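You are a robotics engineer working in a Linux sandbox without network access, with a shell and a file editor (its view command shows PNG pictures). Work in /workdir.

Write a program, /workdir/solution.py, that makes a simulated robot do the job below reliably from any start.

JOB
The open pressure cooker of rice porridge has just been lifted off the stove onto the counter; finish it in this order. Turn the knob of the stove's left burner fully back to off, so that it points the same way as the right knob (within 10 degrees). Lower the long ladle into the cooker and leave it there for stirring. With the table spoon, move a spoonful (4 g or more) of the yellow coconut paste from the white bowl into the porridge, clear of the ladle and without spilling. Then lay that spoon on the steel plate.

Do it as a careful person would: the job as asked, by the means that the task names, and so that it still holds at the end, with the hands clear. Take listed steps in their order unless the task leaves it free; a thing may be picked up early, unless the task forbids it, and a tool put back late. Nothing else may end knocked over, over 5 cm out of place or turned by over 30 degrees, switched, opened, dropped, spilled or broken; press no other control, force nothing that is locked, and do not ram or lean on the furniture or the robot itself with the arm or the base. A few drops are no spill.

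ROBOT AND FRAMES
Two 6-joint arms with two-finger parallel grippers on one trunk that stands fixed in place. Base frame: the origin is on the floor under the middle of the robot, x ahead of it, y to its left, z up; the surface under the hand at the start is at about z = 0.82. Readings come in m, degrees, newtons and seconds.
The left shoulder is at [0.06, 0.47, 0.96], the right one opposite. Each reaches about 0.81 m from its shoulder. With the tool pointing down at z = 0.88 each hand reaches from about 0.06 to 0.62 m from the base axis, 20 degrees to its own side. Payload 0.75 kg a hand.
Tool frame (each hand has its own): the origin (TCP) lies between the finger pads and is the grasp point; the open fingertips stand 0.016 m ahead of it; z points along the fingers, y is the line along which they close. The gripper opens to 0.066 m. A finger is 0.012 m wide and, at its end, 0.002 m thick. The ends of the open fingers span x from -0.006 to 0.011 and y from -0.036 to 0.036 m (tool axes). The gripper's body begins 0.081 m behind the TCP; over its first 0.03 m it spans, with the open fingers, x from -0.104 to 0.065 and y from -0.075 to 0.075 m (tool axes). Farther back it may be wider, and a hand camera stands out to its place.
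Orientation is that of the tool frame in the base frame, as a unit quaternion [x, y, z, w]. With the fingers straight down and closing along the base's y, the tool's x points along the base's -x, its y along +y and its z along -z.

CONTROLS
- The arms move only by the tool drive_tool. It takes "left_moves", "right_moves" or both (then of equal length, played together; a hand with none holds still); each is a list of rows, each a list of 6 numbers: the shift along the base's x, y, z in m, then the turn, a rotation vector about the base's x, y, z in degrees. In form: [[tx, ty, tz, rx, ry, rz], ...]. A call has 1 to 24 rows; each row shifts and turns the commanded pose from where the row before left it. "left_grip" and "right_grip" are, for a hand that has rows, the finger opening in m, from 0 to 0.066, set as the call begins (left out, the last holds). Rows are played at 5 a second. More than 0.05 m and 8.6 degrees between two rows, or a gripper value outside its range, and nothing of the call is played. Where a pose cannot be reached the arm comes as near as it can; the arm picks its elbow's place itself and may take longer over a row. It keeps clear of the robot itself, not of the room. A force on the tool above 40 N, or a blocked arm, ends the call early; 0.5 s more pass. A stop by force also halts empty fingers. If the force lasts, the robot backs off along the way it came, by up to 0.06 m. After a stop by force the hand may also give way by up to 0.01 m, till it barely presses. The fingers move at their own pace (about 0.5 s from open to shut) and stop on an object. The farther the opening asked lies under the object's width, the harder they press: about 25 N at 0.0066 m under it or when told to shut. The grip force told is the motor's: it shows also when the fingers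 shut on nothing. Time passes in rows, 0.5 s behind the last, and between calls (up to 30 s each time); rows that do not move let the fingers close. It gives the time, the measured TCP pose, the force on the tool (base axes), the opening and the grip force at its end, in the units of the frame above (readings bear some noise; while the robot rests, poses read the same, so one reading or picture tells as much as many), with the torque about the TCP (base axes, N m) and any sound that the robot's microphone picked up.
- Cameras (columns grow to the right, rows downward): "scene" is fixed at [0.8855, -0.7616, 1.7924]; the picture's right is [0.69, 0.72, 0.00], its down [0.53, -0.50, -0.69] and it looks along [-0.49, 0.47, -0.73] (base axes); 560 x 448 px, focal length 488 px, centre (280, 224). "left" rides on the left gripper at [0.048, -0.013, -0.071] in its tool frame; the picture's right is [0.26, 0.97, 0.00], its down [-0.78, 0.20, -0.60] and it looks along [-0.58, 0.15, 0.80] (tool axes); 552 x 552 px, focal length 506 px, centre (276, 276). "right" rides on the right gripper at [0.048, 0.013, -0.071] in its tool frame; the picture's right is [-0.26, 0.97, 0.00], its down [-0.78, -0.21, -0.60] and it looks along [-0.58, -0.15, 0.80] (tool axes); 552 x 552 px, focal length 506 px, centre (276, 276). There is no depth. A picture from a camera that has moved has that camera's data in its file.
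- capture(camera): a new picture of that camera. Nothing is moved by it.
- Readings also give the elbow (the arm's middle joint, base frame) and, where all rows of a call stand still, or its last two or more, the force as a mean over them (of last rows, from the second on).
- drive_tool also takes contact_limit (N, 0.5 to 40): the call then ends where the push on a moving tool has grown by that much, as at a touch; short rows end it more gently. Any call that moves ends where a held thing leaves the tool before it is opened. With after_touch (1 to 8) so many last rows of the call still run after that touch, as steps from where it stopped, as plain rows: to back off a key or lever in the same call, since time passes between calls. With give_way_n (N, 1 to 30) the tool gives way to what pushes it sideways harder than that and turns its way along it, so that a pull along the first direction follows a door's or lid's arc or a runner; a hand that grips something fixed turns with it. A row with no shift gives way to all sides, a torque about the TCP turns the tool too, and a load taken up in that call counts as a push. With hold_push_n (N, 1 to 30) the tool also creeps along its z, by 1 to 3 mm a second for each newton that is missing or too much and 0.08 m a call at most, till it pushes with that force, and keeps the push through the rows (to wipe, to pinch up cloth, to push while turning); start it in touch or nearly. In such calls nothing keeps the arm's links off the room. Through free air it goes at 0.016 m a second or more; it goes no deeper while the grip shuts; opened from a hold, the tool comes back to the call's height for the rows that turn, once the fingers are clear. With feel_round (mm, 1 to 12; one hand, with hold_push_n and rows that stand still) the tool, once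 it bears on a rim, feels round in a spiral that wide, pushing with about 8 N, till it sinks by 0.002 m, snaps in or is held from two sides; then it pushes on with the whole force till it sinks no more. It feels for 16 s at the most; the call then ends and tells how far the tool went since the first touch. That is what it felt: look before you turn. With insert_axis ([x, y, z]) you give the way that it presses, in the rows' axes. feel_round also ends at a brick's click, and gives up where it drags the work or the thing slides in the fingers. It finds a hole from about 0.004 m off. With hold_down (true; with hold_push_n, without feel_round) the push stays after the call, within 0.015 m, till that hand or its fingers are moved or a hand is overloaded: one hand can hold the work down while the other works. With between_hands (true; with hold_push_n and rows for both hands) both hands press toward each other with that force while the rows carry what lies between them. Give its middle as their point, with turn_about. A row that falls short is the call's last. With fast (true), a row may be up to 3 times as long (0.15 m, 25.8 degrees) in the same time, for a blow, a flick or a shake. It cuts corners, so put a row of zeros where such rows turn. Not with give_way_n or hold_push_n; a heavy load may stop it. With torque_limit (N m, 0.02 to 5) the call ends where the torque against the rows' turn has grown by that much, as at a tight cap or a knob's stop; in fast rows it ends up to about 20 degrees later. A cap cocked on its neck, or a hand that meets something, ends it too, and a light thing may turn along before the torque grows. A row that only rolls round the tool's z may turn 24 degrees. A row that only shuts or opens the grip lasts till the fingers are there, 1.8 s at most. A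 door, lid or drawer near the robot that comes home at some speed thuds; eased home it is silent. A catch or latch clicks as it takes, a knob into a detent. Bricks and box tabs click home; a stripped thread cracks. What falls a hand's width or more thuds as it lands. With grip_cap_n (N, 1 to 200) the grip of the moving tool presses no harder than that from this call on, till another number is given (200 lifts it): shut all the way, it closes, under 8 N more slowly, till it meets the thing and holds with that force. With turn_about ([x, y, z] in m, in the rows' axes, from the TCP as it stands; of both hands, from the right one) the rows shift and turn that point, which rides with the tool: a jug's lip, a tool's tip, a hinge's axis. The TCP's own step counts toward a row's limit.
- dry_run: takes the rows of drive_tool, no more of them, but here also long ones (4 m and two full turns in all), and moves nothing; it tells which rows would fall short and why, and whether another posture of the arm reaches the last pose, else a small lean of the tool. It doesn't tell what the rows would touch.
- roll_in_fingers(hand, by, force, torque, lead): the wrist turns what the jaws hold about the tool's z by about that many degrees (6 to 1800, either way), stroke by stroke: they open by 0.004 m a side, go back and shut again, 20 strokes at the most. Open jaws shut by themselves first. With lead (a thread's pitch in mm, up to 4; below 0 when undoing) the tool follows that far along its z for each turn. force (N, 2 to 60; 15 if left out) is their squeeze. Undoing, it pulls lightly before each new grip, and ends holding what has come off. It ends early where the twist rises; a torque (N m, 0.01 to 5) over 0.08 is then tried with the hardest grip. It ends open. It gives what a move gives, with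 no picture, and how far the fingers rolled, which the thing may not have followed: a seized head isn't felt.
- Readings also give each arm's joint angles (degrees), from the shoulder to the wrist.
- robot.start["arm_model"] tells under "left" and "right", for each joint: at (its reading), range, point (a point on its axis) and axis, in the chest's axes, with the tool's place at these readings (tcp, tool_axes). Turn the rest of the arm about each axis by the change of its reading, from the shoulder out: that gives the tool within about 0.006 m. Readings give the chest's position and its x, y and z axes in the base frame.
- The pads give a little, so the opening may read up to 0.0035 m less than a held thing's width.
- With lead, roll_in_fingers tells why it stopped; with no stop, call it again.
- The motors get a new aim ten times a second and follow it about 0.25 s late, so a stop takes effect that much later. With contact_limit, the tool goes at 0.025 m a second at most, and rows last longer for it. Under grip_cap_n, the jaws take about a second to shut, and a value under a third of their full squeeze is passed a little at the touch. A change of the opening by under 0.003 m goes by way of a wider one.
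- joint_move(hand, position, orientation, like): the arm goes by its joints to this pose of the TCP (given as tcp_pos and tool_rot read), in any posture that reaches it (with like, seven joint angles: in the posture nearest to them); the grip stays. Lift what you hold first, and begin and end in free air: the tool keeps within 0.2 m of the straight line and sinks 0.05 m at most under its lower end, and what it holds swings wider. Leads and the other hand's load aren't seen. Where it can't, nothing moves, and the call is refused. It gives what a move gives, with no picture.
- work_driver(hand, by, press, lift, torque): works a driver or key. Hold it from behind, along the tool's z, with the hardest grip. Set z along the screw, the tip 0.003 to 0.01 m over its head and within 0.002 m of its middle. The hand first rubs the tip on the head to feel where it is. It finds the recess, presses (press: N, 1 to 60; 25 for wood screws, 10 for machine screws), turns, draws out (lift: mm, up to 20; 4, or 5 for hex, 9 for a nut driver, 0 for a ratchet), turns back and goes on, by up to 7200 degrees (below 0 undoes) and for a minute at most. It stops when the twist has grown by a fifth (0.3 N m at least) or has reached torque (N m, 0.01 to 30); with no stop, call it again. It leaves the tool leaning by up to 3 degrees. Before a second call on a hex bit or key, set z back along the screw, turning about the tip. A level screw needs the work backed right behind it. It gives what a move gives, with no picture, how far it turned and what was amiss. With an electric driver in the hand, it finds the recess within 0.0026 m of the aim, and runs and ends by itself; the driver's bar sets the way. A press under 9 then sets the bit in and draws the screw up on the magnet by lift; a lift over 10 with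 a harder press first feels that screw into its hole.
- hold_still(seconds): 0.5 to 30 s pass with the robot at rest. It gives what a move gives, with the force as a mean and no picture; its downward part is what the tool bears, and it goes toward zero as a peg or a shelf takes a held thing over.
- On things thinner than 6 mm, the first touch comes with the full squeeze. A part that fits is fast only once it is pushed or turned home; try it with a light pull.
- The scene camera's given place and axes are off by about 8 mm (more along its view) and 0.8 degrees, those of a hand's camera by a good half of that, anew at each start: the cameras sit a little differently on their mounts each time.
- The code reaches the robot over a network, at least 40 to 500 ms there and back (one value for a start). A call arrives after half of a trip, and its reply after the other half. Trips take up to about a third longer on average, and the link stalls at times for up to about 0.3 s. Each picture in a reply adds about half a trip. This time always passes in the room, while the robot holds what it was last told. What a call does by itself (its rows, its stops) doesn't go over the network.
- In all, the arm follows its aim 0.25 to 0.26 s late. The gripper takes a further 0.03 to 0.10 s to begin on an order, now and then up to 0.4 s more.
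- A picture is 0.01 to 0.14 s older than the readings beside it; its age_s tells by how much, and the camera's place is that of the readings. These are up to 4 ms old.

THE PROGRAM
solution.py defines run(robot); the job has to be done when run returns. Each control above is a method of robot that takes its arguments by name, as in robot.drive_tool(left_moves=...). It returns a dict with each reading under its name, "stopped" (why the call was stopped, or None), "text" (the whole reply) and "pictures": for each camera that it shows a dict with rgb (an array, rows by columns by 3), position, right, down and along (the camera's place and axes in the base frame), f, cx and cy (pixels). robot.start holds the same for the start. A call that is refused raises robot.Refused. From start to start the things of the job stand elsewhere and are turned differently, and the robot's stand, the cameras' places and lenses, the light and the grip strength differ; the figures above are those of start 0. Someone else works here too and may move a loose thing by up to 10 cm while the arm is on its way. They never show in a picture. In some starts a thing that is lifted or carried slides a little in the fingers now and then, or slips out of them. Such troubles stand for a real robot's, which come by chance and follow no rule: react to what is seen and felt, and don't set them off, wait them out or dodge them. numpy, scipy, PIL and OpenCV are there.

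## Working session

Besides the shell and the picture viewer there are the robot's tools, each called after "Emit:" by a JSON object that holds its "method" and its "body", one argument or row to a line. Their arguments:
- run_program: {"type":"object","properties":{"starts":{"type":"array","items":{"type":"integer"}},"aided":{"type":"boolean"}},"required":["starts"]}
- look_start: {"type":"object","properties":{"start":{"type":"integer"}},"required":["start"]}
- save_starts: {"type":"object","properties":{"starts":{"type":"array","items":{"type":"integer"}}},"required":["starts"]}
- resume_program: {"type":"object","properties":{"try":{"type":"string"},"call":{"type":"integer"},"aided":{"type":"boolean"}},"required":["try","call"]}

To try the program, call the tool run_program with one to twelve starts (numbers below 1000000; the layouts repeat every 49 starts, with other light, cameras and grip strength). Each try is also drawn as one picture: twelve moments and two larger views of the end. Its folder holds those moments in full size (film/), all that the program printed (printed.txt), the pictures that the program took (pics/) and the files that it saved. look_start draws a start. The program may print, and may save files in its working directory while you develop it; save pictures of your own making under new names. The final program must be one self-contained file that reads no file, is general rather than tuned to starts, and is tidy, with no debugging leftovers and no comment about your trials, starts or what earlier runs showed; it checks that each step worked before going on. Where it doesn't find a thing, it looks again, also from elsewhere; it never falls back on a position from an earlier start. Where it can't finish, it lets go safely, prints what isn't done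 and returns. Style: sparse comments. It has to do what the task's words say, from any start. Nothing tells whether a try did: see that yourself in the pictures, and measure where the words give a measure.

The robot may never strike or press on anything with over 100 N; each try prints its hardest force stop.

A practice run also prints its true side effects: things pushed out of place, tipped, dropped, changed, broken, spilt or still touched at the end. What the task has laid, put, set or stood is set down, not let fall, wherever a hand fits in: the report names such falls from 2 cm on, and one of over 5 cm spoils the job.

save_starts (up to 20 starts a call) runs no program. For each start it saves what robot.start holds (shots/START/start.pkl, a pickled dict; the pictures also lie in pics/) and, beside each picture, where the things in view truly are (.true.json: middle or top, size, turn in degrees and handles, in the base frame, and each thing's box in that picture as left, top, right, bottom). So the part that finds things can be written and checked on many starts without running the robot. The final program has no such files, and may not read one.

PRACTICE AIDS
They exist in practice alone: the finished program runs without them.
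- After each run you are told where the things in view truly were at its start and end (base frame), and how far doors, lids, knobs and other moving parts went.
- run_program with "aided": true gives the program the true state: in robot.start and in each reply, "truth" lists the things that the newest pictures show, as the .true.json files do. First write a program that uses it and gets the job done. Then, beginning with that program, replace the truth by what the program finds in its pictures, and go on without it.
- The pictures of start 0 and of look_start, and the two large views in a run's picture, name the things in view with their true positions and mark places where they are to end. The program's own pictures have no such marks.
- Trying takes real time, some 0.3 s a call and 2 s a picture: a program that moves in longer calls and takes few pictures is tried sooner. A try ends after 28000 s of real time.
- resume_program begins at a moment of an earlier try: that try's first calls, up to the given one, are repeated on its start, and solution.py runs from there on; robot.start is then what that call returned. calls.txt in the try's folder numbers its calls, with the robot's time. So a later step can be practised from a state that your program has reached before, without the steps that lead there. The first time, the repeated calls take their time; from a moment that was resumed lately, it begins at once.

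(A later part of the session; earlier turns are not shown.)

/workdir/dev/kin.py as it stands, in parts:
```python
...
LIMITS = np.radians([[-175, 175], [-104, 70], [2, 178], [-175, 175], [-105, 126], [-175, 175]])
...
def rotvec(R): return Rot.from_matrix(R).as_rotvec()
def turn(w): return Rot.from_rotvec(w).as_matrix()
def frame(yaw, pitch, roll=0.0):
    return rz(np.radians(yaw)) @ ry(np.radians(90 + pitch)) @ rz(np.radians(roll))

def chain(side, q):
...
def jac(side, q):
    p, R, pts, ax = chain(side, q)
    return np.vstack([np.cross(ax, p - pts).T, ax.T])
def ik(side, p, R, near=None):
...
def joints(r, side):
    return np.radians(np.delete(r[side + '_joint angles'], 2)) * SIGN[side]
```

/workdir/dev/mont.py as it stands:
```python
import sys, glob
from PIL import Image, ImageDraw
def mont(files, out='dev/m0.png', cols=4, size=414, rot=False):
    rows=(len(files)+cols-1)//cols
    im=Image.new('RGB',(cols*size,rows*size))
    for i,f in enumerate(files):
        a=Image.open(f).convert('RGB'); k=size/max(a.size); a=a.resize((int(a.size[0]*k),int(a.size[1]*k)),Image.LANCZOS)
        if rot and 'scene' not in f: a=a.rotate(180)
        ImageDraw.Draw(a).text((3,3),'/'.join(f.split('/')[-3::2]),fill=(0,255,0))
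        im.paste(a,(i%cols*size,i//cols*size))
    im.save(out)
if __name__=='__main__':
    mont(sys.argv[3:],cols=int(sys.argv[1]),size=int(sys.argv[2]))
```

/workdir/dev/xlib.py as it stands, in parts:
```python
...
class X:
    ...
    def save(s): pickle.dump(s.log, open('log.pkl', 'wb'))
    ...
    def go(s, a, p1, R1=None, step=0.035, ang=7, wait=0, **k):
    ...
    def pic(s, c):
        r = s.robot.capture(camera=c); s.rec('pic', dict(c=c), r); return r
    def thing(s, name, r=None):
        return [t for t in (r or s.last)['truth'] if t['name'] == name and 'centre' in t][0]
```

View /workdir/dev/m0.png

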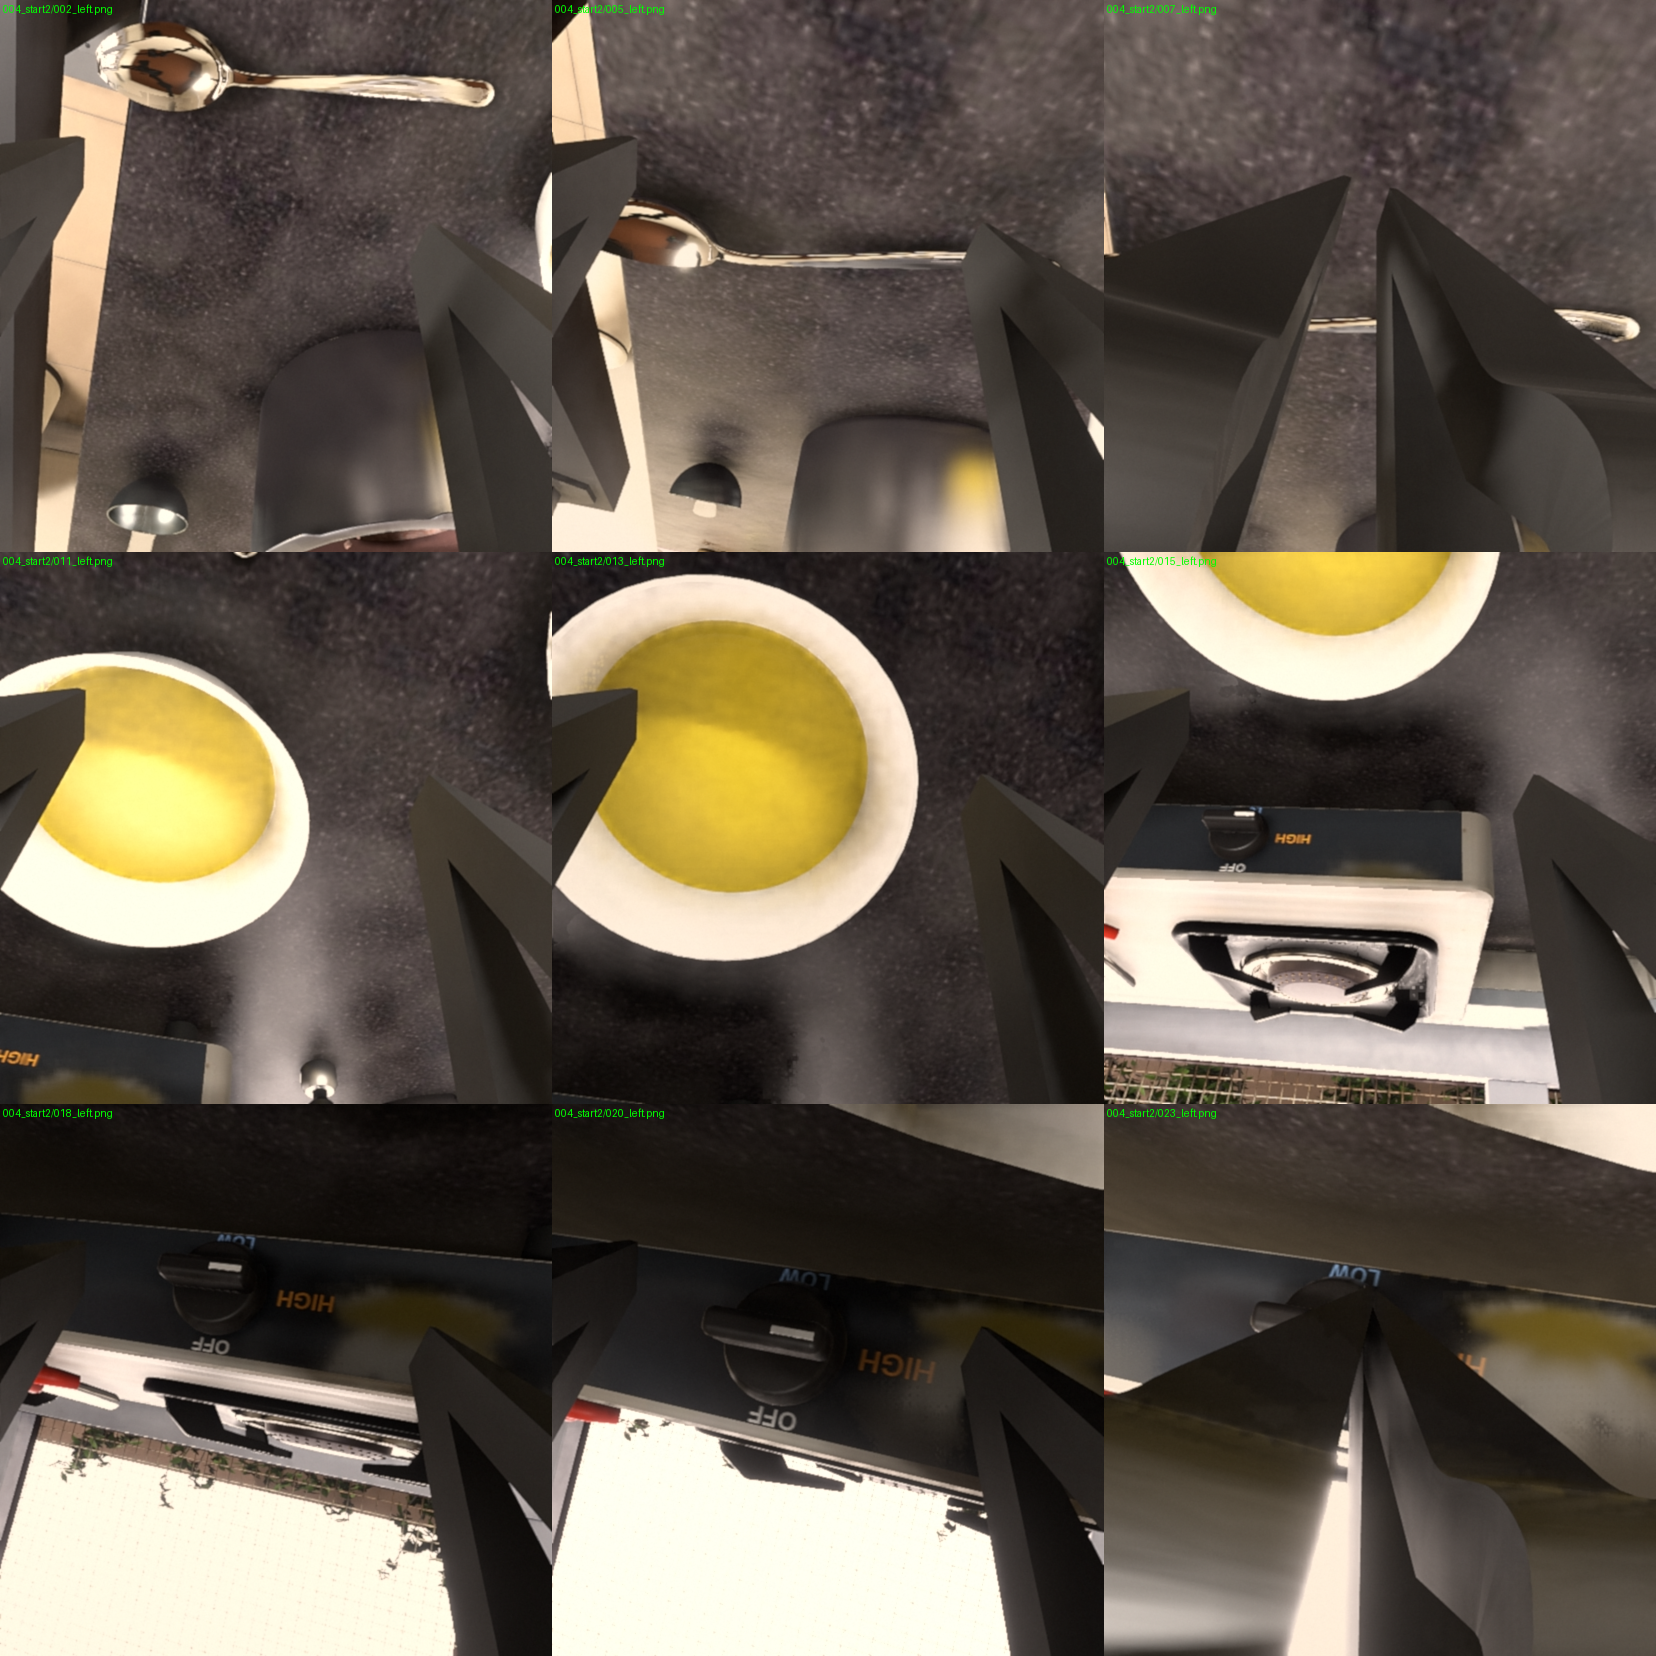

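```bash
cd /workdir; python3 dev/mont.py 3 500 $(ls runs/004_start2/pics/*right.png | grep -v 000_ )
```

```text
(no output)
```

View /workdir/dev/m0.png

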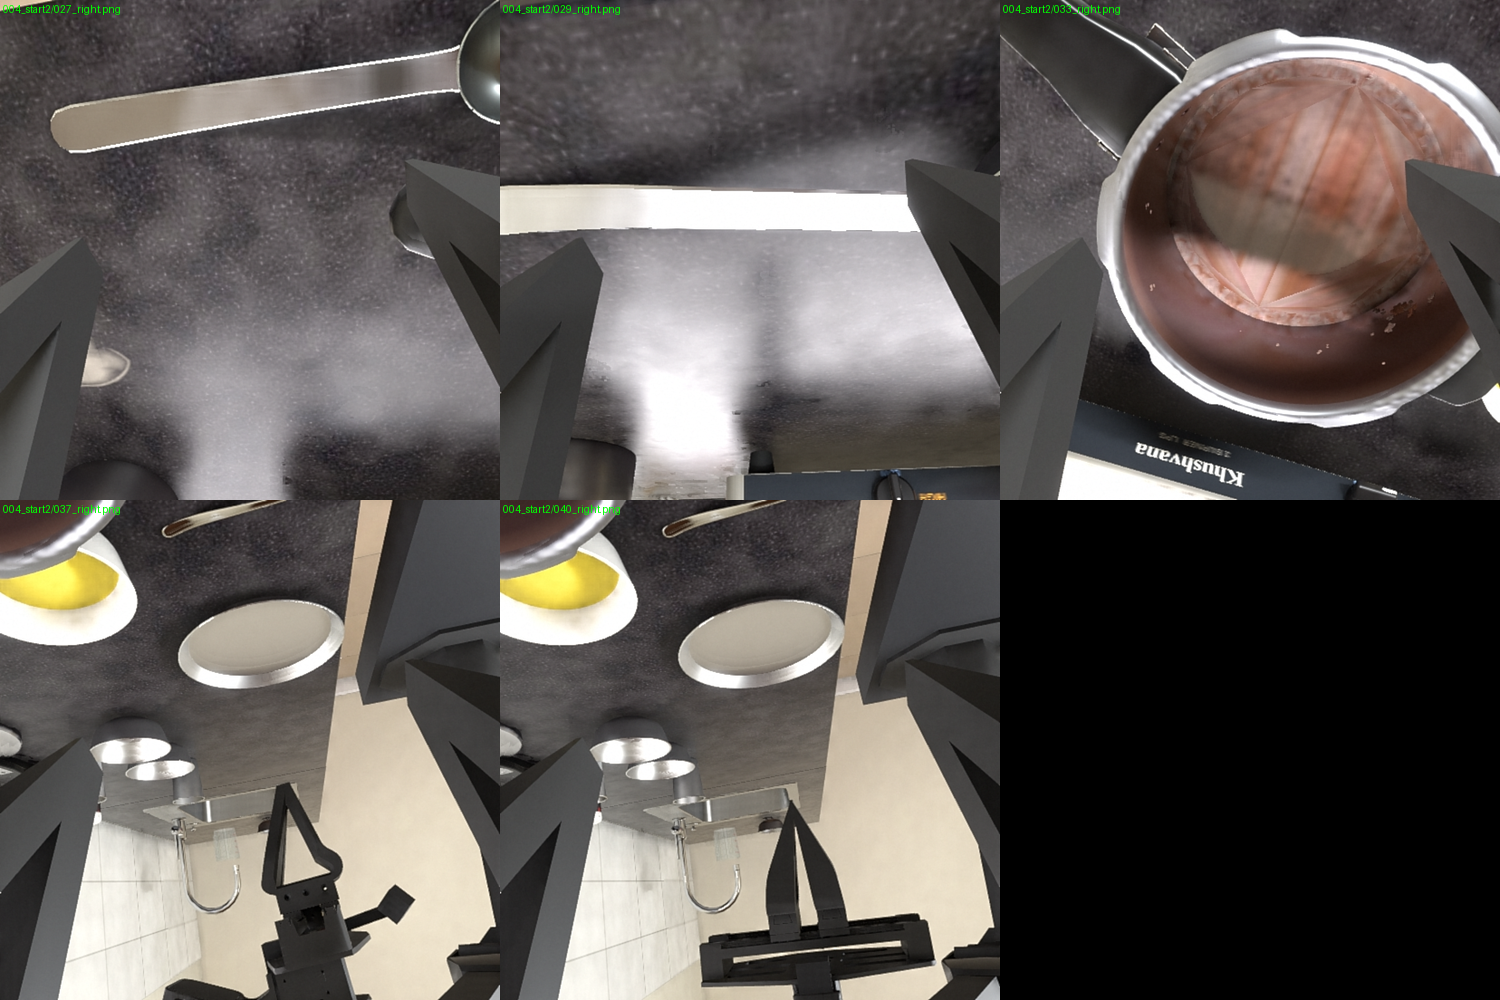

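```bash
cd /workdir/dev; cat > a1.py <<'E'
from kin import *
import pickle
np.set_printoptions(precision=2,suppress=True,linewidth=150)
L=pickle.load(open('../runs/004_start2/log.pkl','rb'))
for a in ('left','right'):
    prev=None;rows=[]
    for e in L:
        if e['kind']!='go' or e['kw']['a']!=a: continue
        r=e['r']; p=np.array(r[a+'_tcp_pos']); R=Rot.from_quat(r[a+'_tool_rot']).as_matrix()
        q=ik(a,p,R,joints(r,a)); qc=ik(a,*e['cmd'][a],q)
        tau=jac(a,q).T@np.r_[r[a+'_force'],r[a+'_wrist_torque']]
        if prev is not None: rows.append((np.degrees(qc-prev),np.degrees(q-qc),tau,np.degrees(q)))
        prev=qc
    if a=='left':
      for d,e,t,q in rows[10:34]: print(d.round(0),e,t)
    D=np.array(rows)
    for j in range(6):
        A=np.c_[D[:,2,j],np.ones(len(D))]; c=np.linalg.lstsq(A,D[:,1,j],rcond=None)[0]
        print(a,j,'deg per Nm',c,'res',np.std(A@c-D[:,1,j]).round(3),'std',np.std(D[:,1,j]).round(3))
E
python3 a1.py
```

```text
Traceback (most recent call last):
  File "/workdir/dev/a1.py", line 12, in <module>
    if prev is not None: rows.append((np.degrees(qc-prev),np.degrees(q-qc),tau,np.degrees(q)))
                                                 ~~^~~~~
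TypeError: unsupported operand type(s) for -: 'NoneType' and 'float'
```

```bash
cd /workdir/dev; sed -i 's/        tau=jac/        if qc is None: print("unreach",e["cmd"][a][0],p,np.degrees(q)); prev=None; continue\n        tau=jac/' a1.py; python3 a1.py
```

```text
unreach [0.49 0.1  0.96] [0.46 0.11 0.96] [-38.77  56.04  19.95  -9.27 114.52 -41.97]
[ 13.  13. -14.   3.   8.   7.] [  1.35 -12.15  19.77  -6.26 -10.98  -0.31] [-0.5   2.3   6.26 -0.12  4.03  0.  ]
[ 0. -0.  0.  0. -0.  0.] [  1.5  -11.6   18.87  -6.27 -10.47  -0.2 ] [-0.9   1.16  3.56 -0.35  2.44 -0.  ]
[0. 0. 0. 0. 0. 0.] [  1.57 -11.58  18.85  -6.27 -10.47  -0.13] [-0.3   0.23  1.98 -0.16  1.68 -0.06]
[   4.  -15.   38.   46.  -37. -121.] [-2.63 -7.07 14.07  8.8  -4.34 -9.09] [ 2.24  0.75  4.67 -1.52  2.67  0.  ]
[  6. -45.  29. -48.   4.  43.] [-3.94 -8.54  7.12  5.37 -4.37 -5.22] [-0.65 -0.83 -4.36 -0.13 -2.62  0.01]
[-23.   7.  -8.  20.  10.  -2.] [-5.67 -9.12  8.57  4.21 -3.53 -5.43] [ 0.8   0.95  4.39 -0.7   1.93 -0.05]
[ 2.  1. -1. -0. -0.  2.] [-5.65 -9.24  8.82  4.46 -3.48 -5.04] [ 0.58  1.25  4.68 -0.79  2.52 -0.02]
[ 11.  39. -38.  -8.   4. -43.] [-4.19 -8.29 13.6   7.63 -5.94 -4.93] [ 0.82  2.13  5.96 -0.58  3.48  0.05]
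[ 17. -22.  12. -11.   7.  61.] [-0.07 -9.   12.51  0.85 -8.71 -0.15] [ 0.13  2.64  2.4   0.08  0.05 -0.01]
[0. 0. 0. 0. 0. 0.] [ 0.11 -9.09 12.41  0.72 -8.67  0.02] [-0.22  2.42  2.19 -0.1   0.02 -0.06]
[-29.  23. -13.  34.   1. -70.] [-4.06 -7.29 13.7   6.15 -3.62 -5.4 ] [ 2.35  1.36  4.91 -1.15  3.09  0.03]
[-0. -2.  2. -0. -0. -0.] [-4.18 -5.21 12.12  6.56 -3.32 -5.74] [-2.37  0.05 -4.39  0.62 -3.87  0.04]
[ 22. -53.  68. -28. -55.  71.] [-0.48 -9.63  7.33  1.12 -3.75 -1.16] [-0.6  -0.65 -4.13 -0.02 -1.94  0.06]
[-13.  47. -49.  14.  10. -47.] [ -3.41  -7.53  13.46  12.18  -6.96 -12.26] [ 1.69  1.04  4.85 -0.59  2.71 -0.09]
[  0.  -5. -20.  -1.  56. -11.] [-5.03 -6.39 12.3   6.7  -5.04 -3.54] [-0.3   3.14  2.89 -0.93  0.16  0.04]
[ 0.  0. -1.  0.  1.  0.] [-4.91 -6.68 12.06  6.55 -4.67 -3.67] [ 0.13  2.11  2.87 -0.77  0.69  0.01]
[ -8.  -7.  25.  23. -13. -11.] [-4.65 -4.71  9.3   5.83 -0.73 -4.53] [-2.19  0.82 -3.51  0.73 -2.58  0.05]
[0. 0. 0. 0. 0. 0.] [-4.81 -4.83  9.79  6.28 -0.84 -4.72] [-1.98  0.74 -3.65  0.85 -2.57  0.03]
[ 14. -20.   8. -26.   1.  -3.] [-7.94 -4.56  4.85  8.49  1.87 -5.49] [-1.19 -0.02 -3.79  0.31 -2.6  -0.01]
[ 16.  27. -15.  -9. -24.  87.] [  1.33 -10.26  14.25  -1.69 -10.09   1.36] [ 0.09  1.69  5.66 -0.14  3.52  0.  ]
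[ 0. -2.  2. -0. -0.  0.] [  1.41  -8.69  13.12  -2.04 -10.2    1.61] [-0.53 -1.08 -5.24  0.04 -2.95 -0.  ]
[-30. -26.  33.   7.   7. -58.] [-7.75 -7.18  6.64  6.07 -1.21 -7.93] [-0.84 -0.35 -4.47  0.4  -2.84 -0.02]
[ 13. -12.   9.  -9. -14.  66.] [  1.58 -10.01   6.52  -3.54  -2.75   2.94] [-0.34 -0.73 -4.42 -0.13 -2.08  0.  ]
[ -17.   54.  -61.   29.   29. -128.] [-4.1  -4.14  9.37  6.02  1.33 -4.13] [ 2.59  0.65  4.72 -0.73  3.39  0.01]
left 0 deg per Nm [-0.36 -2.22] res 3.042 std 3.07
left 1 deg per Nm [ 0.06 -7.47] res 3.194 std 3.195
left 2 deg per Nm [ 0.38 11.29] res 5.706 std 5.924
left 3 deg per Nm [-2.15  3.21] res 5.586 std 5.714
left 4 deg per Nm [-0.4  -5.29] res 5.376 std 5.472
left 5 deg per Nm [22.75 -3.77] res 4.983 std 5.042
unreach [ 0.41 -0.13  1.08] [ 0.4  -0.15  1.08] [ 41.96  37.21  30.97   4.63 124.69  16.9 ]
right 0 deg per Nm [-0.08 -2.69] res 1.732 std 1.733
right 1 deg per Nm [-0.3  -4.31] res 1.641 std 1.682
right 2 deg per Nm [0.53 5.22] res 2.508 std 3.123
right 3 deg per Nm [0.16 1.45] res 2.23 std 2.231
right 4 deg per Nm [-0.66 -1.3 ] res 1.701 std 2.173
right 5 deg per Nm [11.38 -0.94] res 2.222 std 2.257
```

```bash
cd /workdir; cat >> dev/kin.py <<'E'
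def blend(p0, R0, p1, R1, n):
    w = rotvec(R1 @ R0.T)
    return [(p0 + (p1 - p0) * t, turn(w * t) @ R0) for t in np.linspace(0, 1, n + 1)[1:]]
def path_ok(side, q, poses, margin=0.05):
    for p, R in poses:
        q1 = ik(side, p, R, q)
        if q1 is None or (q1 < LIMITS[:, 0] + margin).any() or (q1 > LIMITS[:, 1] - margin).any() or q1[2] < 0.35 or np.abs(q1 - q).max() > 0.6:
            return None
        q = q1
    return q
E
cat > dev/e2.py <<'E'
def run(robot):
    x = X(robot)
    rng = np.random.default_rng(int(robot.start['left_tcp_pos'][1]*1e4))
    bowl = np.array(x.thing('white bowl of coconut paste')['centre'])
    x.go('right', [0.30,-0.35,1.15], frame(20,90))
    a='left'
    for i in range(22):
        for t in range(5000):
            R = frame(rng.uniform(-150,60), rng.uniform(60,125), rng.uniform(-40,40))
            along = R @ [-0.58,0.15,0.8]
            aim = np.array([0.42,bowl[1]+0.11,0.84]) + rng.uniform(-0.03,0.03,3)
            p = aim - along*rng.uniform(0.28,0.42) - R @ [0.048,-0.013,-0.071]
            if p[2] < 1.02 or along[2] > -0.6 or p[1] < -0.02 or p[0]<0.2: continue
            q0 = ik(a, *x.cmd[a], joints(x.last,a))
            q = path_ok(a, q0, blend(*x.cmd[a], p, R, 20), 0.1)
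            if q is not None and q[4] > 0.3 and abs(q[3])<1.4: break
        else: continue
        x.go(a, p, R)
        if i % 3 == 0:
            x.go(a, p + rng.uniform(-1,1,3)*0.008, R)
        if i % 5 == 0:
            x.go(a, x.cmd[a][0], R, wait=4)
        x.pic('left')
    x.save()
E
cat dev/kin.py dev/xlib.py dev/e2.py > solution.py
```

```text
(no output)
```

Emit:
{"method": "run_program", "body": {
  "starts": [2,4,5],
  "aided": true
}}

```text
start 2: the program ran to its end; ended at 105 s after 58 calls; force stops 0; side effects: the machine was left at fault (leak stove); picture: runs/005_start2/film.png
truly, at the start (base frame, m): left burner knob middle [0.666, 0.02, 0.873], turned to 90.0 degrees (shut 0.0, open 180.0); ladle middle [0.298, -0.397, 0.825], turned -89.0 degrees; pressure cooker middle [0.432, -0.177, 0.89], turned 0.0 degrees; spoon middle [0.305, 0.096, 0.829], turned -168.0 degrees; white bowl of coconut paste middle [0.49, 0.099, 0.85], turned -85.0 degrees; steel plate top [0.336, 0.323, 0.821], turned 160.0 degrees; steel plate middle [0.336, 0.323, 0.83], turned 160.0 degrees
truly, at the end (base frame, m): left burner knob middle [0.666, 0.02, 0.873], turned to 90.0 degrees (shut 0.0, open 180.0); ladle middle [0.298, -0.397, 0.825], turned -89.0 degrees; pressure cooker middle [0.432, -0.177, 0.89], turned 0.0 degrees; spoon middle [0.305, 0.096, 0.829], turned -168.0 degrees; white bowl of coconut paste middle [0.49, 0.099, 0.85], turned -85.0 degrees; steel plate top [0.336, 0.323, 0.821], turned 160.0 degrees; steel plate middle [0.336, 0.323, 0.83], turned 160.0 degrees
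truly, parts that move: left burner knob turns from 0 (shut) to 180 (open) degrees: 90 at the start, 90 to 90 on the way, 90 at the end

start 4: the program ran to its end; ended at 74 s after 58 calls; force stops 0; side effects: the machine was left at fault (leak stove); picture: runs/005_start4/film.png
truly, at the start (base frame, m): left burner knob middle [0.666, 0.02, 0.873], turned to 90.0 degrees (shut 0.0, open 180.0); ladle middle [0.298, -0.397, 0.825], turned -89.0 degrees; pressure cooker middle [0.507, -0.201, 0.89], turned 7.0 degrees; spoon middle [0.31, 0.113, 0.829], turned -125.0 degrees; white bowl of coconut paste middle [0.469, 0.092, 0.85], turned 5.0 degrees; steel plate top [0.352, 0.372, 0.821], turned 156.0 degrees; steel plate middle [0.352, 0.372, 0.83], turned 156.0 degrees
truly, at the end (base frame, m): left burner knob middle [0.666, 0.02, 0.873], turned to 90.0 degrees (shut 0.0, open 180.0); ladle middle [0.298, -0.397, 0.825], turned -89.0 degrees; pressure cooker middle [0.507, -0.201, 0.89], turned 7.0 degrees; spoon middle [0.31, 0.113, 0.829], turned -125.0 degrees; white bowl of coconut paste middle [0.469, 0.092, 0.85], turned 5.0 degrees; steel plate top [0.352, 0.372, 0.821], turned 156.0 degrees; steel plate middle [0.352, 0.372, 0.83], turned 156.0 degrees; steel bowl middle [0.585, 0.51, 0.845], turned -90.0 degrees; pressure weight middle [0.735, 0.265, 0.837], turned -90.0 degrees; steel bowl middle [0.58, 0.655, 0.845], turned -90.0 degrees
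truly, parts that move: left burner knob turns from 0 (shut) to 180 (open) degrees: 90 at the start, 90 to 90 on the way, 90 at the end; lighter button slides from 0 (shut) to 14 (open) mm: -0 at the start, -0 to -0 on the way, -0 at the end

start 5: the program ran to its end; ended at 83 s after 59 calls; force stops 0; side effects: the machine was left at fault (leak stove); picture: runs/005_start5/film.png
truly, at the start (base frame, m): left burner knob middle [0.666, 0.02, 0.873], turned to 90.0 degrees (shut 0.0, open 180.0); ladle middle [0.298, -0.397, 0.825], turned -89.0 degrees; pressure cooker middle [0.432, -0.177, 0.89], turned 0.0 degrees; spoon middle [0.269, 0.115, 0.829], turned -86.0 degrees; white bowl of coconut paste middle [0.47, 0.13, 0.85], turned -90.0 degrees; steel plate top [0.357, 0.365, 0.821], turned 96.0 degrees; steel plate middle [0.357, 0.365, 0.83], turned 96.0 degrees
truly, at the end (base frame, m): left burner knob middle [0.666, 0.02, 0.873], turned to 90.0 degrees (shut 0.0, open 180.0); ladle middle [0.298, -0.397, 0.825], turned -89.0 degrees; pressure cooker middle [0.432, -0.177, 0.89], turned 0.0 degrees; spoon middle [0.269, 0.115, 0.829], turned -86.0 degrees; white bowl of coconut paste middle [0.47, 0.13, 0.85], turned -90.0 degrees; steel plate top [0.357, 0.365, 0.821], turned 96.0 degrees; steel plate middle [0.357, 0.365, 0.83], turned 96.0 degrees
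truly, parts that move: left burner knob turns from 0 (shut) to 180 (open) degrees: 90 at the start, 90 to 90 on the way, 90 at the end; lighter button slides from 0 (shut) to 14 (open) mm: -0 at the start, -0 to -0 on the way, -0 at the end
```

```bash
cd /workdir/dev; cat > a1.py <<'E'
from kin import *
import pickle,sys
from scipy.optimize import least_squares
np.set_printoptions(precision=2,suppress=True,linewidth=150)
def grav(a,q):
    p,R,pts,ax=chain(a,q)
    out=[]
    for j in range(6):
        pos=[(pts[1]+pts[2])/2,(pts[2]+pts[3])/2,pts[3]+R[:,2]*0.1, pts[3]+R[:,2]*0.1-R[:,0]*0.03]
        first=[1,2,5,5]
        out.append([np.cross(ax[j],c-pts[j])[2]*-9.81 if j<=f else 0 for c,f in zip(pos,first)])
    return np.array(out)
a='left'
for run in ('005_start2','005_start4','005_start5'):
    L=pickle.load(open(f'../runs/{run}/log.pkl','rb'))
    paths=[];Q=[];G=[];prev=L[0]['cmd'][a]; qc=ik(a,*prev)
    for e in L:
        if e['kind']!='go' or e['kw']['a']!=a: continue
        r=e['r']; p=np.array(r[a+'_tcp_pos']); R=Rot.from_quat(r[a+'_tool_rot']).as_matrix()
        q=ik(a,p,R,joints(r,a)); path=[]
        for pp,RR in blend(*prev,*e['cmd'][a],20):
            qc=ik(a,pp,RR,qc); path.append(qc)
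        prev=e['cmd'][a]; paths.append(np.degrees(path)); Q.append(np.degrees(q)); G.append(grav(a,q))
    Q=np.array(Q);G=np.array(G)
    for j in range(6):
        def model(x):
            out=[];s=paths[0][0,j]
            for P in paths:
                for v in P[:,j]: s=np.clip(s,v-x[0],v+x[0])
                out.append(s)
            return np.array(out)+x[1]+G[:,j]@x[2:]
        f=least_squares(lambda x:np.r_[model(x)-Q[:,j],0.05*x[1:]],np.r_[0.3,np.zeros(5)])
        print(run,j,f.x,'res',np.std(f.fun[:len(Q)]).round(3),'raw',np.std(Q[:,j]-[P[-1,j] for P in paths]).round(3),np.mean(Q[:,j]-[P[-1,j] for P in paths]).round(3))
    if run=='005_start4':
        for i in range(1,16): print((paths[i][-1]-paths[i][-2]).round(1),(Q[i]-paths[i][-1]), G[i][:,2])
E
python3 a1.py; cd ..;  python3 dev/mont.py 6 276 $(ls runs/005_start4/pics/*left.png | grep -v 000_ | head -18 )
```

```text
005_start2 0 [0.03 0.23 0.   0.   0.   0.  ] res 0.474 raw 0.475 0.236
005_start2 1 [ 0.97  8.32 -4.85  7.87  1.98 -8.23] res 0.348 raw 1.106 0.27
005_start2 2 [  1.09 -13.72   0.     1.66  -4.46   7.93] res 0.873 raw 1.34 -0.562
005_start2 3 [ 0.24 -0.2  -0.   -0.    2.13 -2.  ] res 0.415 raw 0.673 -0.23
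005_start2 4 [ 0.23  1.4  -0.    0.    2.   -5.85] res 0.942 raw 1.22 1.177
005_start2 5 [ 0.27  0.15  0.    0.    0.   -7.71] res 0.407 raw 0.507 0.183
005_start4 0 [0.07 0.32 0.   0.   0.   0.  ] res 0.297 raw 0.309 0.33
005_start4 1 [ 0.81  8.42 -1.81  4.51  2.79 -7.24] res 0.337 raw 0.826 0.445
005_start4 2 [ 0.43 -6.43  0.    1.32 -3.05  4.27] res 0.786 raw 0.965 -0.442
005_start4 3 [ 0.09 -0.43  0.    0.    2.87 -1.55] res 0.39 raw 0.618 -0.247
005_start4 4 [ 0.31  1.16  0.    0.    3.   -5.13] res 0.842 raw 1.003 0.727
005_start4 5 [0.13 0.14 0.   0.   0.   3.95] res 0.343 raw 0.4 0.141
[-0.1  0.  -0.  -0.   0.  -0.1] [ 0.72  0.67 -0.31 -0.96  0.63  0.97] [ 0.    3.64  2.65 -0.24 -0.28 -0.  ]
[0. 0. 0. 0. 0. 0.] [ 0.65  0.58 -0.24 -0.93  0.56  0.9 ] [ 0.    3.63  2.65 -0.24 -0.28 -0.  ]
[ 1.8 -0.8  0.6 -1.1 -0.2  2.3] [ 0.8   1.26 -1.1  -0.68  1.65  0.99] [ 0.    2.72  2.92  0.01 -0.03 -0.  ]
[ 0.6  3.9 -6.7 -0.3  3.1  3.8] [ 0.    1.81 -3.52  0.25  3.68 -0.58] [ 0.    4.65  2.68  0.09 -0.05  0.  ]
[-2.4  0.6 -0.2 -0.2 -0.2 -9.8] [ 0.43 -0.88  0.31  0.07  0.21  0.53] [ 0.    3.8   2.95  0.03  0.   -0.  ]
[-0.  -0.1  0.2 -0.  -0.1  0. ] [ 0.28  0.74 -0.13  0.12  0.35  0.16] [ 0.    3.76  2.91  0.03 -0.02  0.  ]
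[ 0.3 -0.3  0.2  0.9  0.5  3.8] [ 0.58  1.17 -0.12 -1.08  0.43  0.1 ] [ 0.    3.41  2.66 -0.09 -0.28 -0.  ]
[-0.6  3.6 -6.6  0.6  2.1 -6.6] [-0.06  0.19 -0.72  0.63  0.77  0.32] [ 0.    5.05  2.72  0.04 -0.    0.  ]
[0. 0. 0. 0. 0. 0.] [-0.13  0.65 -1.51  0.77  1.19  0.22] [ 0.    5.06  2.71  0.04 -0.    0.  ]
[-0.2 -0.8  1.6  0.1 -0.7  2.7] [ 0.36  1.24 -0.14 -0.27  0.12 -0.02] [ 0.    4.27  2.87  0.04 -0.07  0.  ]
[-0.  -0.   0.1 -0.  -0.  -0. ] [ 0.26  1.12  0.03 -0.12  0.11  0.33] [ 0.    4.23  2.87  0.04 -0.07 -0.  ]
[ 0.5  0.1 -0.9 -0.8  0.7 -0.9] [-0.07  1.11  0.37  0.48 -0.23  0.06] [ 0.    4.17  2.82  0.27 -0.03  0.  ]
[-0.2  0.1  0.6  0.7 -0.4  0.9] [ 0.4  -0.65 -0.36 -0.58  0.54 -0.24] [ 0.    4.17  2.82  0.09 -0.11  0.  ]
[-1.4 -0.6  0.7  1.1 -0.6 -1.6] [ 0.56  0.93 -0.17 -0.28  0.29  0.5 ] [ 0.    3.61  3.08 -0.16  0.13 -0.  ]
[ 0.   0.  -0.1 -0.   0.   0. ] [ 0.21  0.08  0.99  0.04 -0.28  0.15] [ 0.    3.61  3.08 -0.17  0.14  0.  ]
005_start5 0 [0.13 0.24 0.   0.   0.   0.  ] res 0.372 raw 0.393 0.209
005_start5 1 [  1.12  15.09  -2.11   9.08   1.79 -10.95] res 0.62 raw 1.325 0.665
005_start5 2 [  1.07 -13.09   0.    -5.63  -2.46   9.45] res 1.368 raw 1.799 -1.106
005_start5 3 [ 0.16 -0.29  0.   -0.   -0.   -0.67] res 0.468 raw 0.504 -0.277
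005_start5 4 [ 0.6   1.85  0.    0.    4.59 -7.36] res 1.223 raw 1.55 1.768
005_start5 5 [ 0.1   0.19  0.    0.    0.   -9.56] res 0.41 raw 0.537 0.232
```

View /workdir/dev/m0.png

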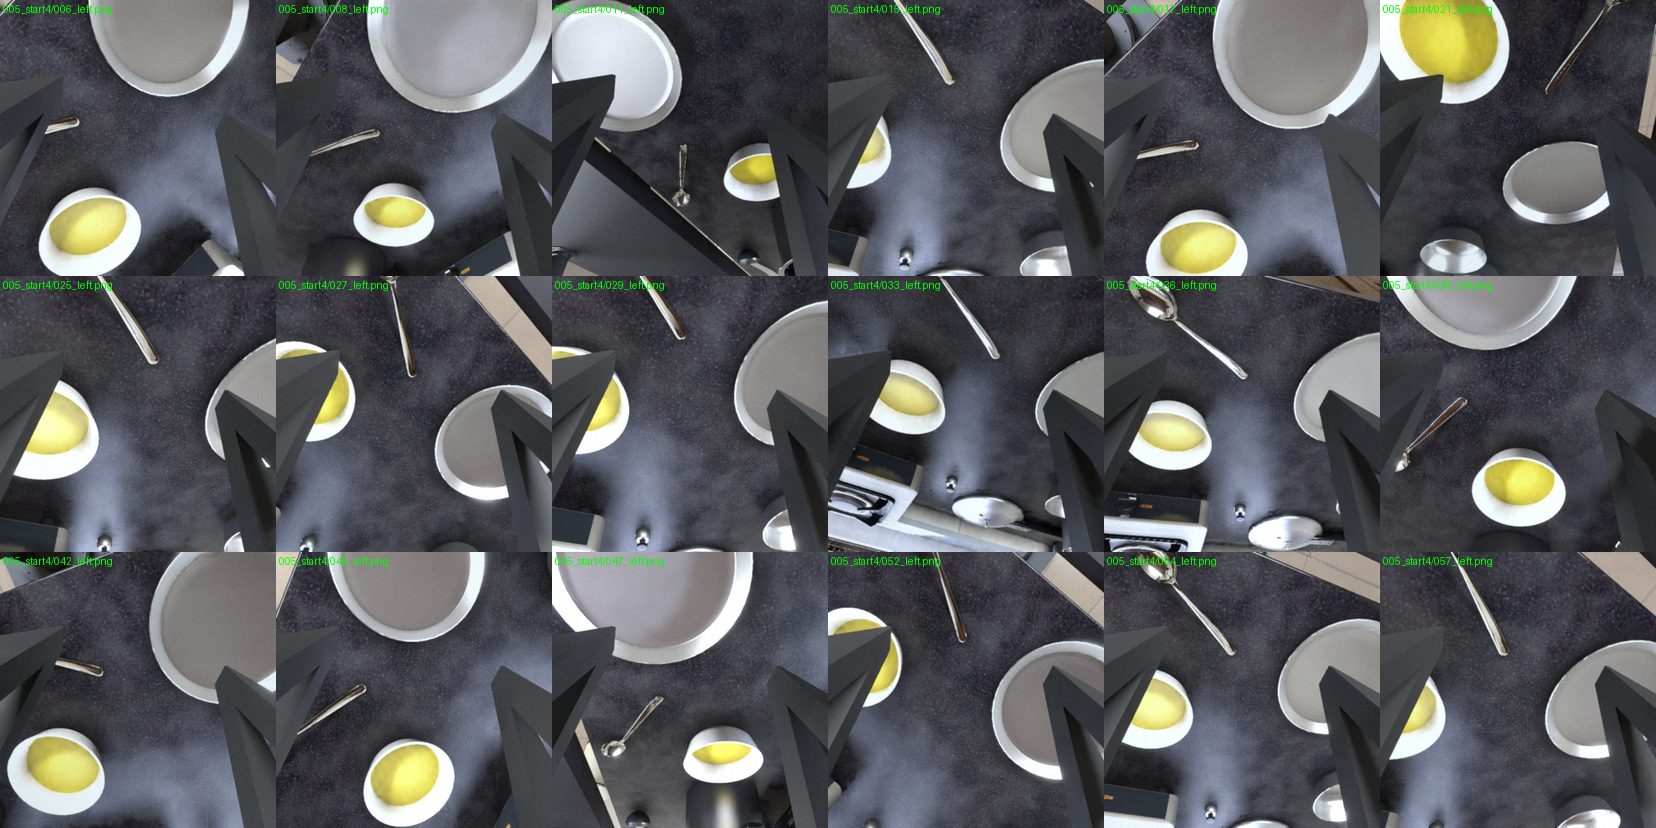

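```bash
cd /workdir/dev; cat > a2.py <<'E'
from kin import *
import pickle,sys
np.set_printoptions(precision=1,suppress=True,linewidth=170)
a='left'
for run in ('005_start5',):
    L=pickle.load(open(f'../runs/{run}/log.pkl','rb'))
    prev=L[0]['cmd'][a]; t=0
    for e in L:
        if e['kind']!='go' or e['kw']['a']!=a: continue
        r=e['r']; p=np.array(r[a+'_tcp_pos']); R=Rot.from_quat(r[a+'_tool_rot']).as_matrix()
        q=ik(a,p,R,joints(r,a)); qc=ik(a,*e['cmd'][a],q)
        tau=jac(a,q).T@np.r_[r[a+'_force'],r[a+'_wrist_torque']]
        print(f"{r['t']-t:.1f}",(e['cmd'][a][0]-prev[0])*1e3,(p-e['cmd'][a][0])*1e3,np.degrees(rotvec(R@e['cmd'][a][1].T)),'q',np.degrees(q[1:3]),'dq',np.degrees(q-qc),'tau',tau[:3], [k for k in r['text'].split('\n') if not k.startswith(('left','right','t:','chest'))])
        prev=e['cmd'][a]; t=r['t']
E
python3 a2.py
```

```text
3.4 [  23.7   89.4 -103.5] [-0.3 -1.9 -4.7] [0.5 0.9 0.3] q [ 8.9 84. ] dq [-0.   0.9 -0.2 -0.4  0.2 -0.3] tau [-0.1 -0.2 -5.2] []
0.7 [ 3.   1.8 -6.9] [-0.9 -0.8 -2.8] [0.5 0.8 0.3] q [ 8.8 85.1] dq [-0.   0.6 -0.2 -0.3  0.4 -0.3] tau [-0.6 -0.8 -5.2] []
1.6 [0. 0. 0.] [-0.9 -0.5 -3.1] [0.5 0.8 0.3] q [ 8.7 85.2] dq [ 0.   0.6 -0.1 -0.3  0.3 -0.3] tau [-0.1 -0.4 -4.3] []
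3.7 [111.2 169.5  37.8] [ 1.2  0.  -2.9] [0.8 2.8 0.6] q [-2.6 92.1] dq [ 0.3  2.1 -2.1 -0.4  2.8  0.3] tau [-0.9 -0.1 -4.8] []
5.2 [-101.8 -261.3  -31.9] [-1.8  5.   2.6] [ 0.4 -0.4 -0.1] q [14.4 74.2] dq [-0.1 -1.   0.9  0.6  0.2 -0. ] tau [0.2 1.8 6. ] []
6.8 [195.4 155.5  14.6] [-0.7 -0.9  1.6] [0.6 1.7 0.8] q [38.7 35.2] dq [ 0.1  2.8 -5.2  0.2  4.2  1. ] tau [-1.5 -2.8 -3.5] []
0.8 [ 5.  -0.6  5. ] [-1.8  0.6  2.7] [0.8 1.8 0.5] q [41.1 29.8] dq [ 0.1  2.7 -5.4  0.5  4.4  1.6] tau [2.2 2.8 5.6] []
3.9 [-167.3   42.6   33.9] [ 1.1 -0.2 -1.3] [-0.3  1.8 -0.2] q [ 1.7 82.7] dq [ 0.6  1.1 -0.9 -1.   1.2  0.6] tau [ 0.3 -0.1 -4.8] []
2.2 [ 7.3 65.3 35.8] [ 1.  -0.8 -4. ] [0.2 3.2 0.5] q [-0.2 78.9] dq [ 0.6  2.  -1.3 -1.   2.2  0.3] tau [-0.1  2.6  2.3] []
1.6 [0. 0. 0.] [ 0.6 -0.4 -2.6] [0.1 3.  0.5] q [-0.3 78.8] dq [ 0.7  1.9 -1.4 -1.   2.3  0.3] tau [-0.3  1.8  0.8] []
3.1 [ 58.5 -65.    3.5] [-0.2 -0.9 -2.8] [1.4 2.4 1.1] q [-0.5 82. ] dq [ 0.1  2.  -2.2 -0.4  3.1  0.4] tau [-1.4 -0.2 -4.7] []
0.8 [ 7.2 -7.8 -0.4] [-4.5  4.3  2.6] [0.8 1.7 0.8] q [-0.2 80.7] dq [ 0.3  0.3 -1.1 -0.4  2.7  0.8] tau [1.5 1.5 5.4] []
2.1 [ 14.7 104.6 -89. ] [-1.2  1.7  9.6] [ 0.3  1.3 -0.2] q [ 3.1 87.4] dq [ 0.2  0.5 -2.5  0.1  3.2  0.4] tau [-0.3 -2.2 -2.1] []
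1.9 [-53.8 -19.4  92.3] [ 2.6  1.8 -5.6] [-0.5  3.2  0.3] q [ 1.6 75. ] dq [ 1.3  2.1 -1.2 -1.4  2.   0.8] tau [0.2 2.2 2.5] []
1.3 [  3.7 -50.7 -50.3] [-1.   3.8  9.9] [-1.1  1.   0.7] q [ 3.  81.1] dq [ 1.2 -0.1 -2.  -1.2  2.2  1.1] tau [-0.2 -1.5 -1.9] []
0.8 [-7.7 -3.7 -2.5] [0.9 2.7 4.7] [-0.   1.7  0.7] q [ 3.1 82.7] dq [ 1.   0.9 -2.  -0.7  2.3  0.9] tau [-0.2 -0.8 -3.5] []
2.1 [ 55.5  30.4 -41.8] [-0.4  1.2 -1.1] [1.2 2.8 0.5] q [ 0.3 94.3] dq [ 0.1  1.8 -2.2 -0.1  3.4  0.4] tau [-0.9 -0.4 -5.2] []
1.5 [0. 0. 0.] [-0.2  1.5 -1.4] [0.9 2.8 0.3] q [ 0.2 94.4] dq [ 0.3  1.8 -2.1 -0.4  3.2  0.8] tau [-0.9 -0.2 -4.8] []
2.3 [-37.4  23.5  27.5] [-3.6  1.9  5.2] [-0.2  1.7 -0.1] q [ 1.2 86.2] dq [ 0.5  0.3 -1.2 -0.5  2.4  0.7] tau [-0.2  1.1  5.2] []
3.1 [ -92.6 -219.8  -34.1] [-2.   5.7  5.9] [0.  0.2 0.2] q [11.7 79.2] dq [ 0.4 -1.1  0.4 -0.1  0.8  0.1] tau [-0.1  0.9  5.1] []
0.8 [-5.4  5.3 -7.2] [ 0.5  0.7 -0.3] [0.4 0.5 0.3] q [11.7 81.9] dq [ 0.2  0.3 -0.3 -0.1  0.6 -0.1] tau [ 0.7 -0.9 -5. ] []
1.6 [ 41.9 -12.6 112.7] [-3.3  2.9  1.7] [ 0.1 -0.3  0. ] q [15.5 53.7] dq [-0.2 -1.1  1.2  0.3 -0.3 -0. ] tau [-1.   2.6  6.2] []
4.9 [ 177.5  266.8 -109.8] [-3.5  0.5  3.3] [0.3 2.2 0.4] q [25.8 59.2] dq [-0.   1.  -2.1  0.   3.2 -0.7] tau [-0.6  2.5  6.3] []
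5.2 [-203.9 -305.5   67.1] [-2.4  4.1  2. ] [-0.1 -0.4  0.3] q [18.4 57.6] dq [-0.  -1.4  1.6  0.3 -0.6 -0.2] tau [-0.   2.5  6.3] []
0.8 [ 7.  -2.7 -4. ] [-5.4  3.3  2.8] [-0.1 -0.3  0.2] q [19.6 56.4] dq [-0.3 -1.6  1.9  0.1 -0.6 -0.4] tau [-0.4  2.2  6.1] []
1.6 [0. 0. 0.] [-4.7  2.8  2.6] [-0.1 -0.3  0.2] q [19.8 56.2] dq [-0.3 -1.4  1.6  0.1 -0.5 -0.4] tau [-0.5  1.9  5.4] []
2.1 [ 33.3 -65.  -44.8] [-2.7  3.5  2.7] [ 0.5 -0.3 -0.3] q [35.1 39.9] dq [-0.3 -1.2  1.6  0.5 -0.2  0.1] tau [1.1 4.1 7.2] []
3.3 [-142.4  237.8  -24.5] [-1.  -1.6  5.2] [-0.4  0.5  0.2] q [-27.9 122.5] dq [ 0.1  0.  -1.1 -0.6  1.   0. ] tau [-0.4 -0.6 -4.3] []
3.7 [205.2  -1.   96.9] [-3.4 -0.4  4.3] [0.4 1.5 1. ] q [19.3 57.3] dq [ 0.1  1.1 -2.4 -0.3  2.9  0.6] tau [1.8 0.9 4.8] []
0.8 [ 6.9 -4.8 -3. ] [-2.9 -0.6  3.8] [0.4 1.5 0.8] q [21.3 55. ] dq [ 0.1  1.1 -2.4 -0.1  2.8  0.7] tau [2.  1.2 4.8] []
1.9 [ 69.8 120.  -92.9] [-1.2 -2.   8.8] [0.8 1.5 0.1] q [15.  74.9] dq [-0.6  0.9 -3.   0.6  3.7 -0.8] tau [ 0.3 -3.  -2.9] []
1.3 [-37.6   1.1  14.8] [ 2.1  0.2 -2.5] [0.2 3.2 0. ] q [ 8.8 83. ] dq [ 0.3  2.6 -2.9 -0.4  3.5  0.3] tau [ 0.2 -0.5 -5.4] []
1.6 [0. 0. 0.] [ 1.2  0.3 -2.5] [0.2 3.2 0.1] q [ 8.6 83.3] dq [ 0.3  2.4 -2.7 -0.4  3.5  0.2] tau [ 0.3 -0.4 -5.1] []
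3.7 [-137.4 -245.5   42.6] [-2.3  4.   1.4] [-0.5  0.3  0.4] q [19.  60.9] dq [ 0.4 -1.2  1.5 -0.6 -0.5 -0.1] tau [0.  1.5 5.6] []
0.8 [ 5.8  5.5 -3.1] [-3.3  1.2  4.4] [-0.8  0.2  0.5] q [18.9 60.9] dq [ 0.1 -0.9  0.5 -0.8 -0.1 -0.6] tau [-0.5 -1.7 -2.1] []
```

```bash
cd /workdir/dev; cat > a1.py <<'E'
from kin import *
import pickle,sys
from scipy.optimize import least_squares
np.set_printoptions(precision=2,suppress=True,linewidth=150)
def grav(a,q):
    p,R,pts,ax=chain(a,q)
    out=[]
    for j in range(6):
        pos=[(pts[1]+pts[2])/2,(pts[2]+pts[3])/2,pts[3]+R[:,2]*0.1-R[:,0]*0.02]
        first=[1,2,5]
        out.append(sum(m*np.cross(ax[j],c-pts[j])[2]*-9.81 if j<=f else 0 for c,f,m in zip(pos,first,[0.8,0.9,0.9])))
    return np.array(out)
a='left'
for run in ('005_start2','005_start4','005_start5'):
    L=pickle.load(open(f'../runs/{run}/log.pkl','rb'))
    E=[e for e in L if e['kind']=='go' and e['kw']['a']==a]
    Q=np.array([ik(a,np.array(e['r'][a+'_tcp_pos']),Rot.from_quat(e['r'][a+'_tool_rot']).as_matrix(),joints(e['r'],a)) for e in E])
    G=np.array([grav(a,q) for q in Q])
    T=np.array([jac(a,q).T@np.r_[e['r'][a+'_force'],e['r'][a+'_wrist_torque']] for q,e in zip(Q,E)])
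    def res(x,mode):
        QC=np.array([ik(a,e['cmd'][a][0]+x[:3]*1e-3,e['cmd'][a][1]@turn(np.radians(x[3:6])),q) for e,q in zip(E,Q)])
        D=np.degrees(Q-QC); out=[];C=[]
        for j in range(6):
            A=np.c_[T[:,j],G[:,j],np.ones(len(D))*mode]; c=np.linalg.lstsq(A,D[:,j],rcond=None)[0]; out.append(A@c-D[:,j]);C.append(c)
        return np.array(out),np.array(C)
    for mode in (0,1):
        f=least_squares(lambda x:res(x,mode)[0].ravel(),np.zeros(6))
        o,C=res(f.x,mode); print(run,f.x,o.std(1),C.T.round(2).tolist())
E
python3 a1.py
```

```text
005_start2 [-0.66  1.07  7.2   0.87 -0.7  -0.02] [0.26 0.63 0.57 0.19 0.39 0.48] [[0.03, -0.42, 0.12, 0.24, -0.01, 4.68], [0.0, 0.14, 0.12, 0.94, 1.1, 2.96], [0.0, 0.0, 0.0, 0.0, 0.0, 0.0]]
005_start2 [ 0.59 -0.63  3.15  0.96 -0.85 -2.52] [0.26 0.62 0.52 0.17 0.38 0.43] [[0.06, -0.35, 0.11, -0.15, -0.03, 4.95], [0.0, 0.01, -1.1, 1.4, 2.31, 0.1], [0.11, 0.51, 4.37, -0.01, 0.87, 2.59]]
005_start4 [-0.09  0.43  6.28  0.88 -0.45  0.01] [0.18 0.81 0.39 0.27 0.33 0.3 ] [[0.09, -0.09, 0.08, 0.48, 0.01, 2.93], [0.0, 0.12, 0.1, 0.96, 0.99, -2.71], [0.0, 0.0, 0.0, 0.0, 0.0, 0.0]]
005_start4 [ 0.06 -1.23  3.89  0.9  -0.65  2.25] [0.18 0.74 0.38 0.23 0.3  0.3 ] [[0.12, -0.01, 0.07, 0.19, -0.01, 2.87], [0.0, -0.14, -0.58, 1.29, 1.2, -1.01], [0.34, 1.43, 2.44, -0.04, 0.57, -2.08]]
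005_start5 [-1.07  1.54  7.65  1.27 -0.48 -0.28] [0.26 0.85 0.38 0.23 0.3  0.32] [[0.02, -0.17, 0.13, 0.14, -0.06, 3.92], [0.0, 0.11, 0.1, 0.73, -1.06, 2.25], [0.0, 0.0, 0.0, 0.0, 0.0, 0.0]]
005_start5 [ 1.22  1.31  2.34  1.2  -0.6   1.53] [0.27 0.72 0.3  0.21 0.25 0.32] [[0.01, -0.07, 0.11, 0.01, -0.05, 4.39], [0.0, -0.22, 0.59, 0.81, 0.37, -5.62], [-0.27, 1.89, -2.61, 0.07, 1.17, -1.91]]
```

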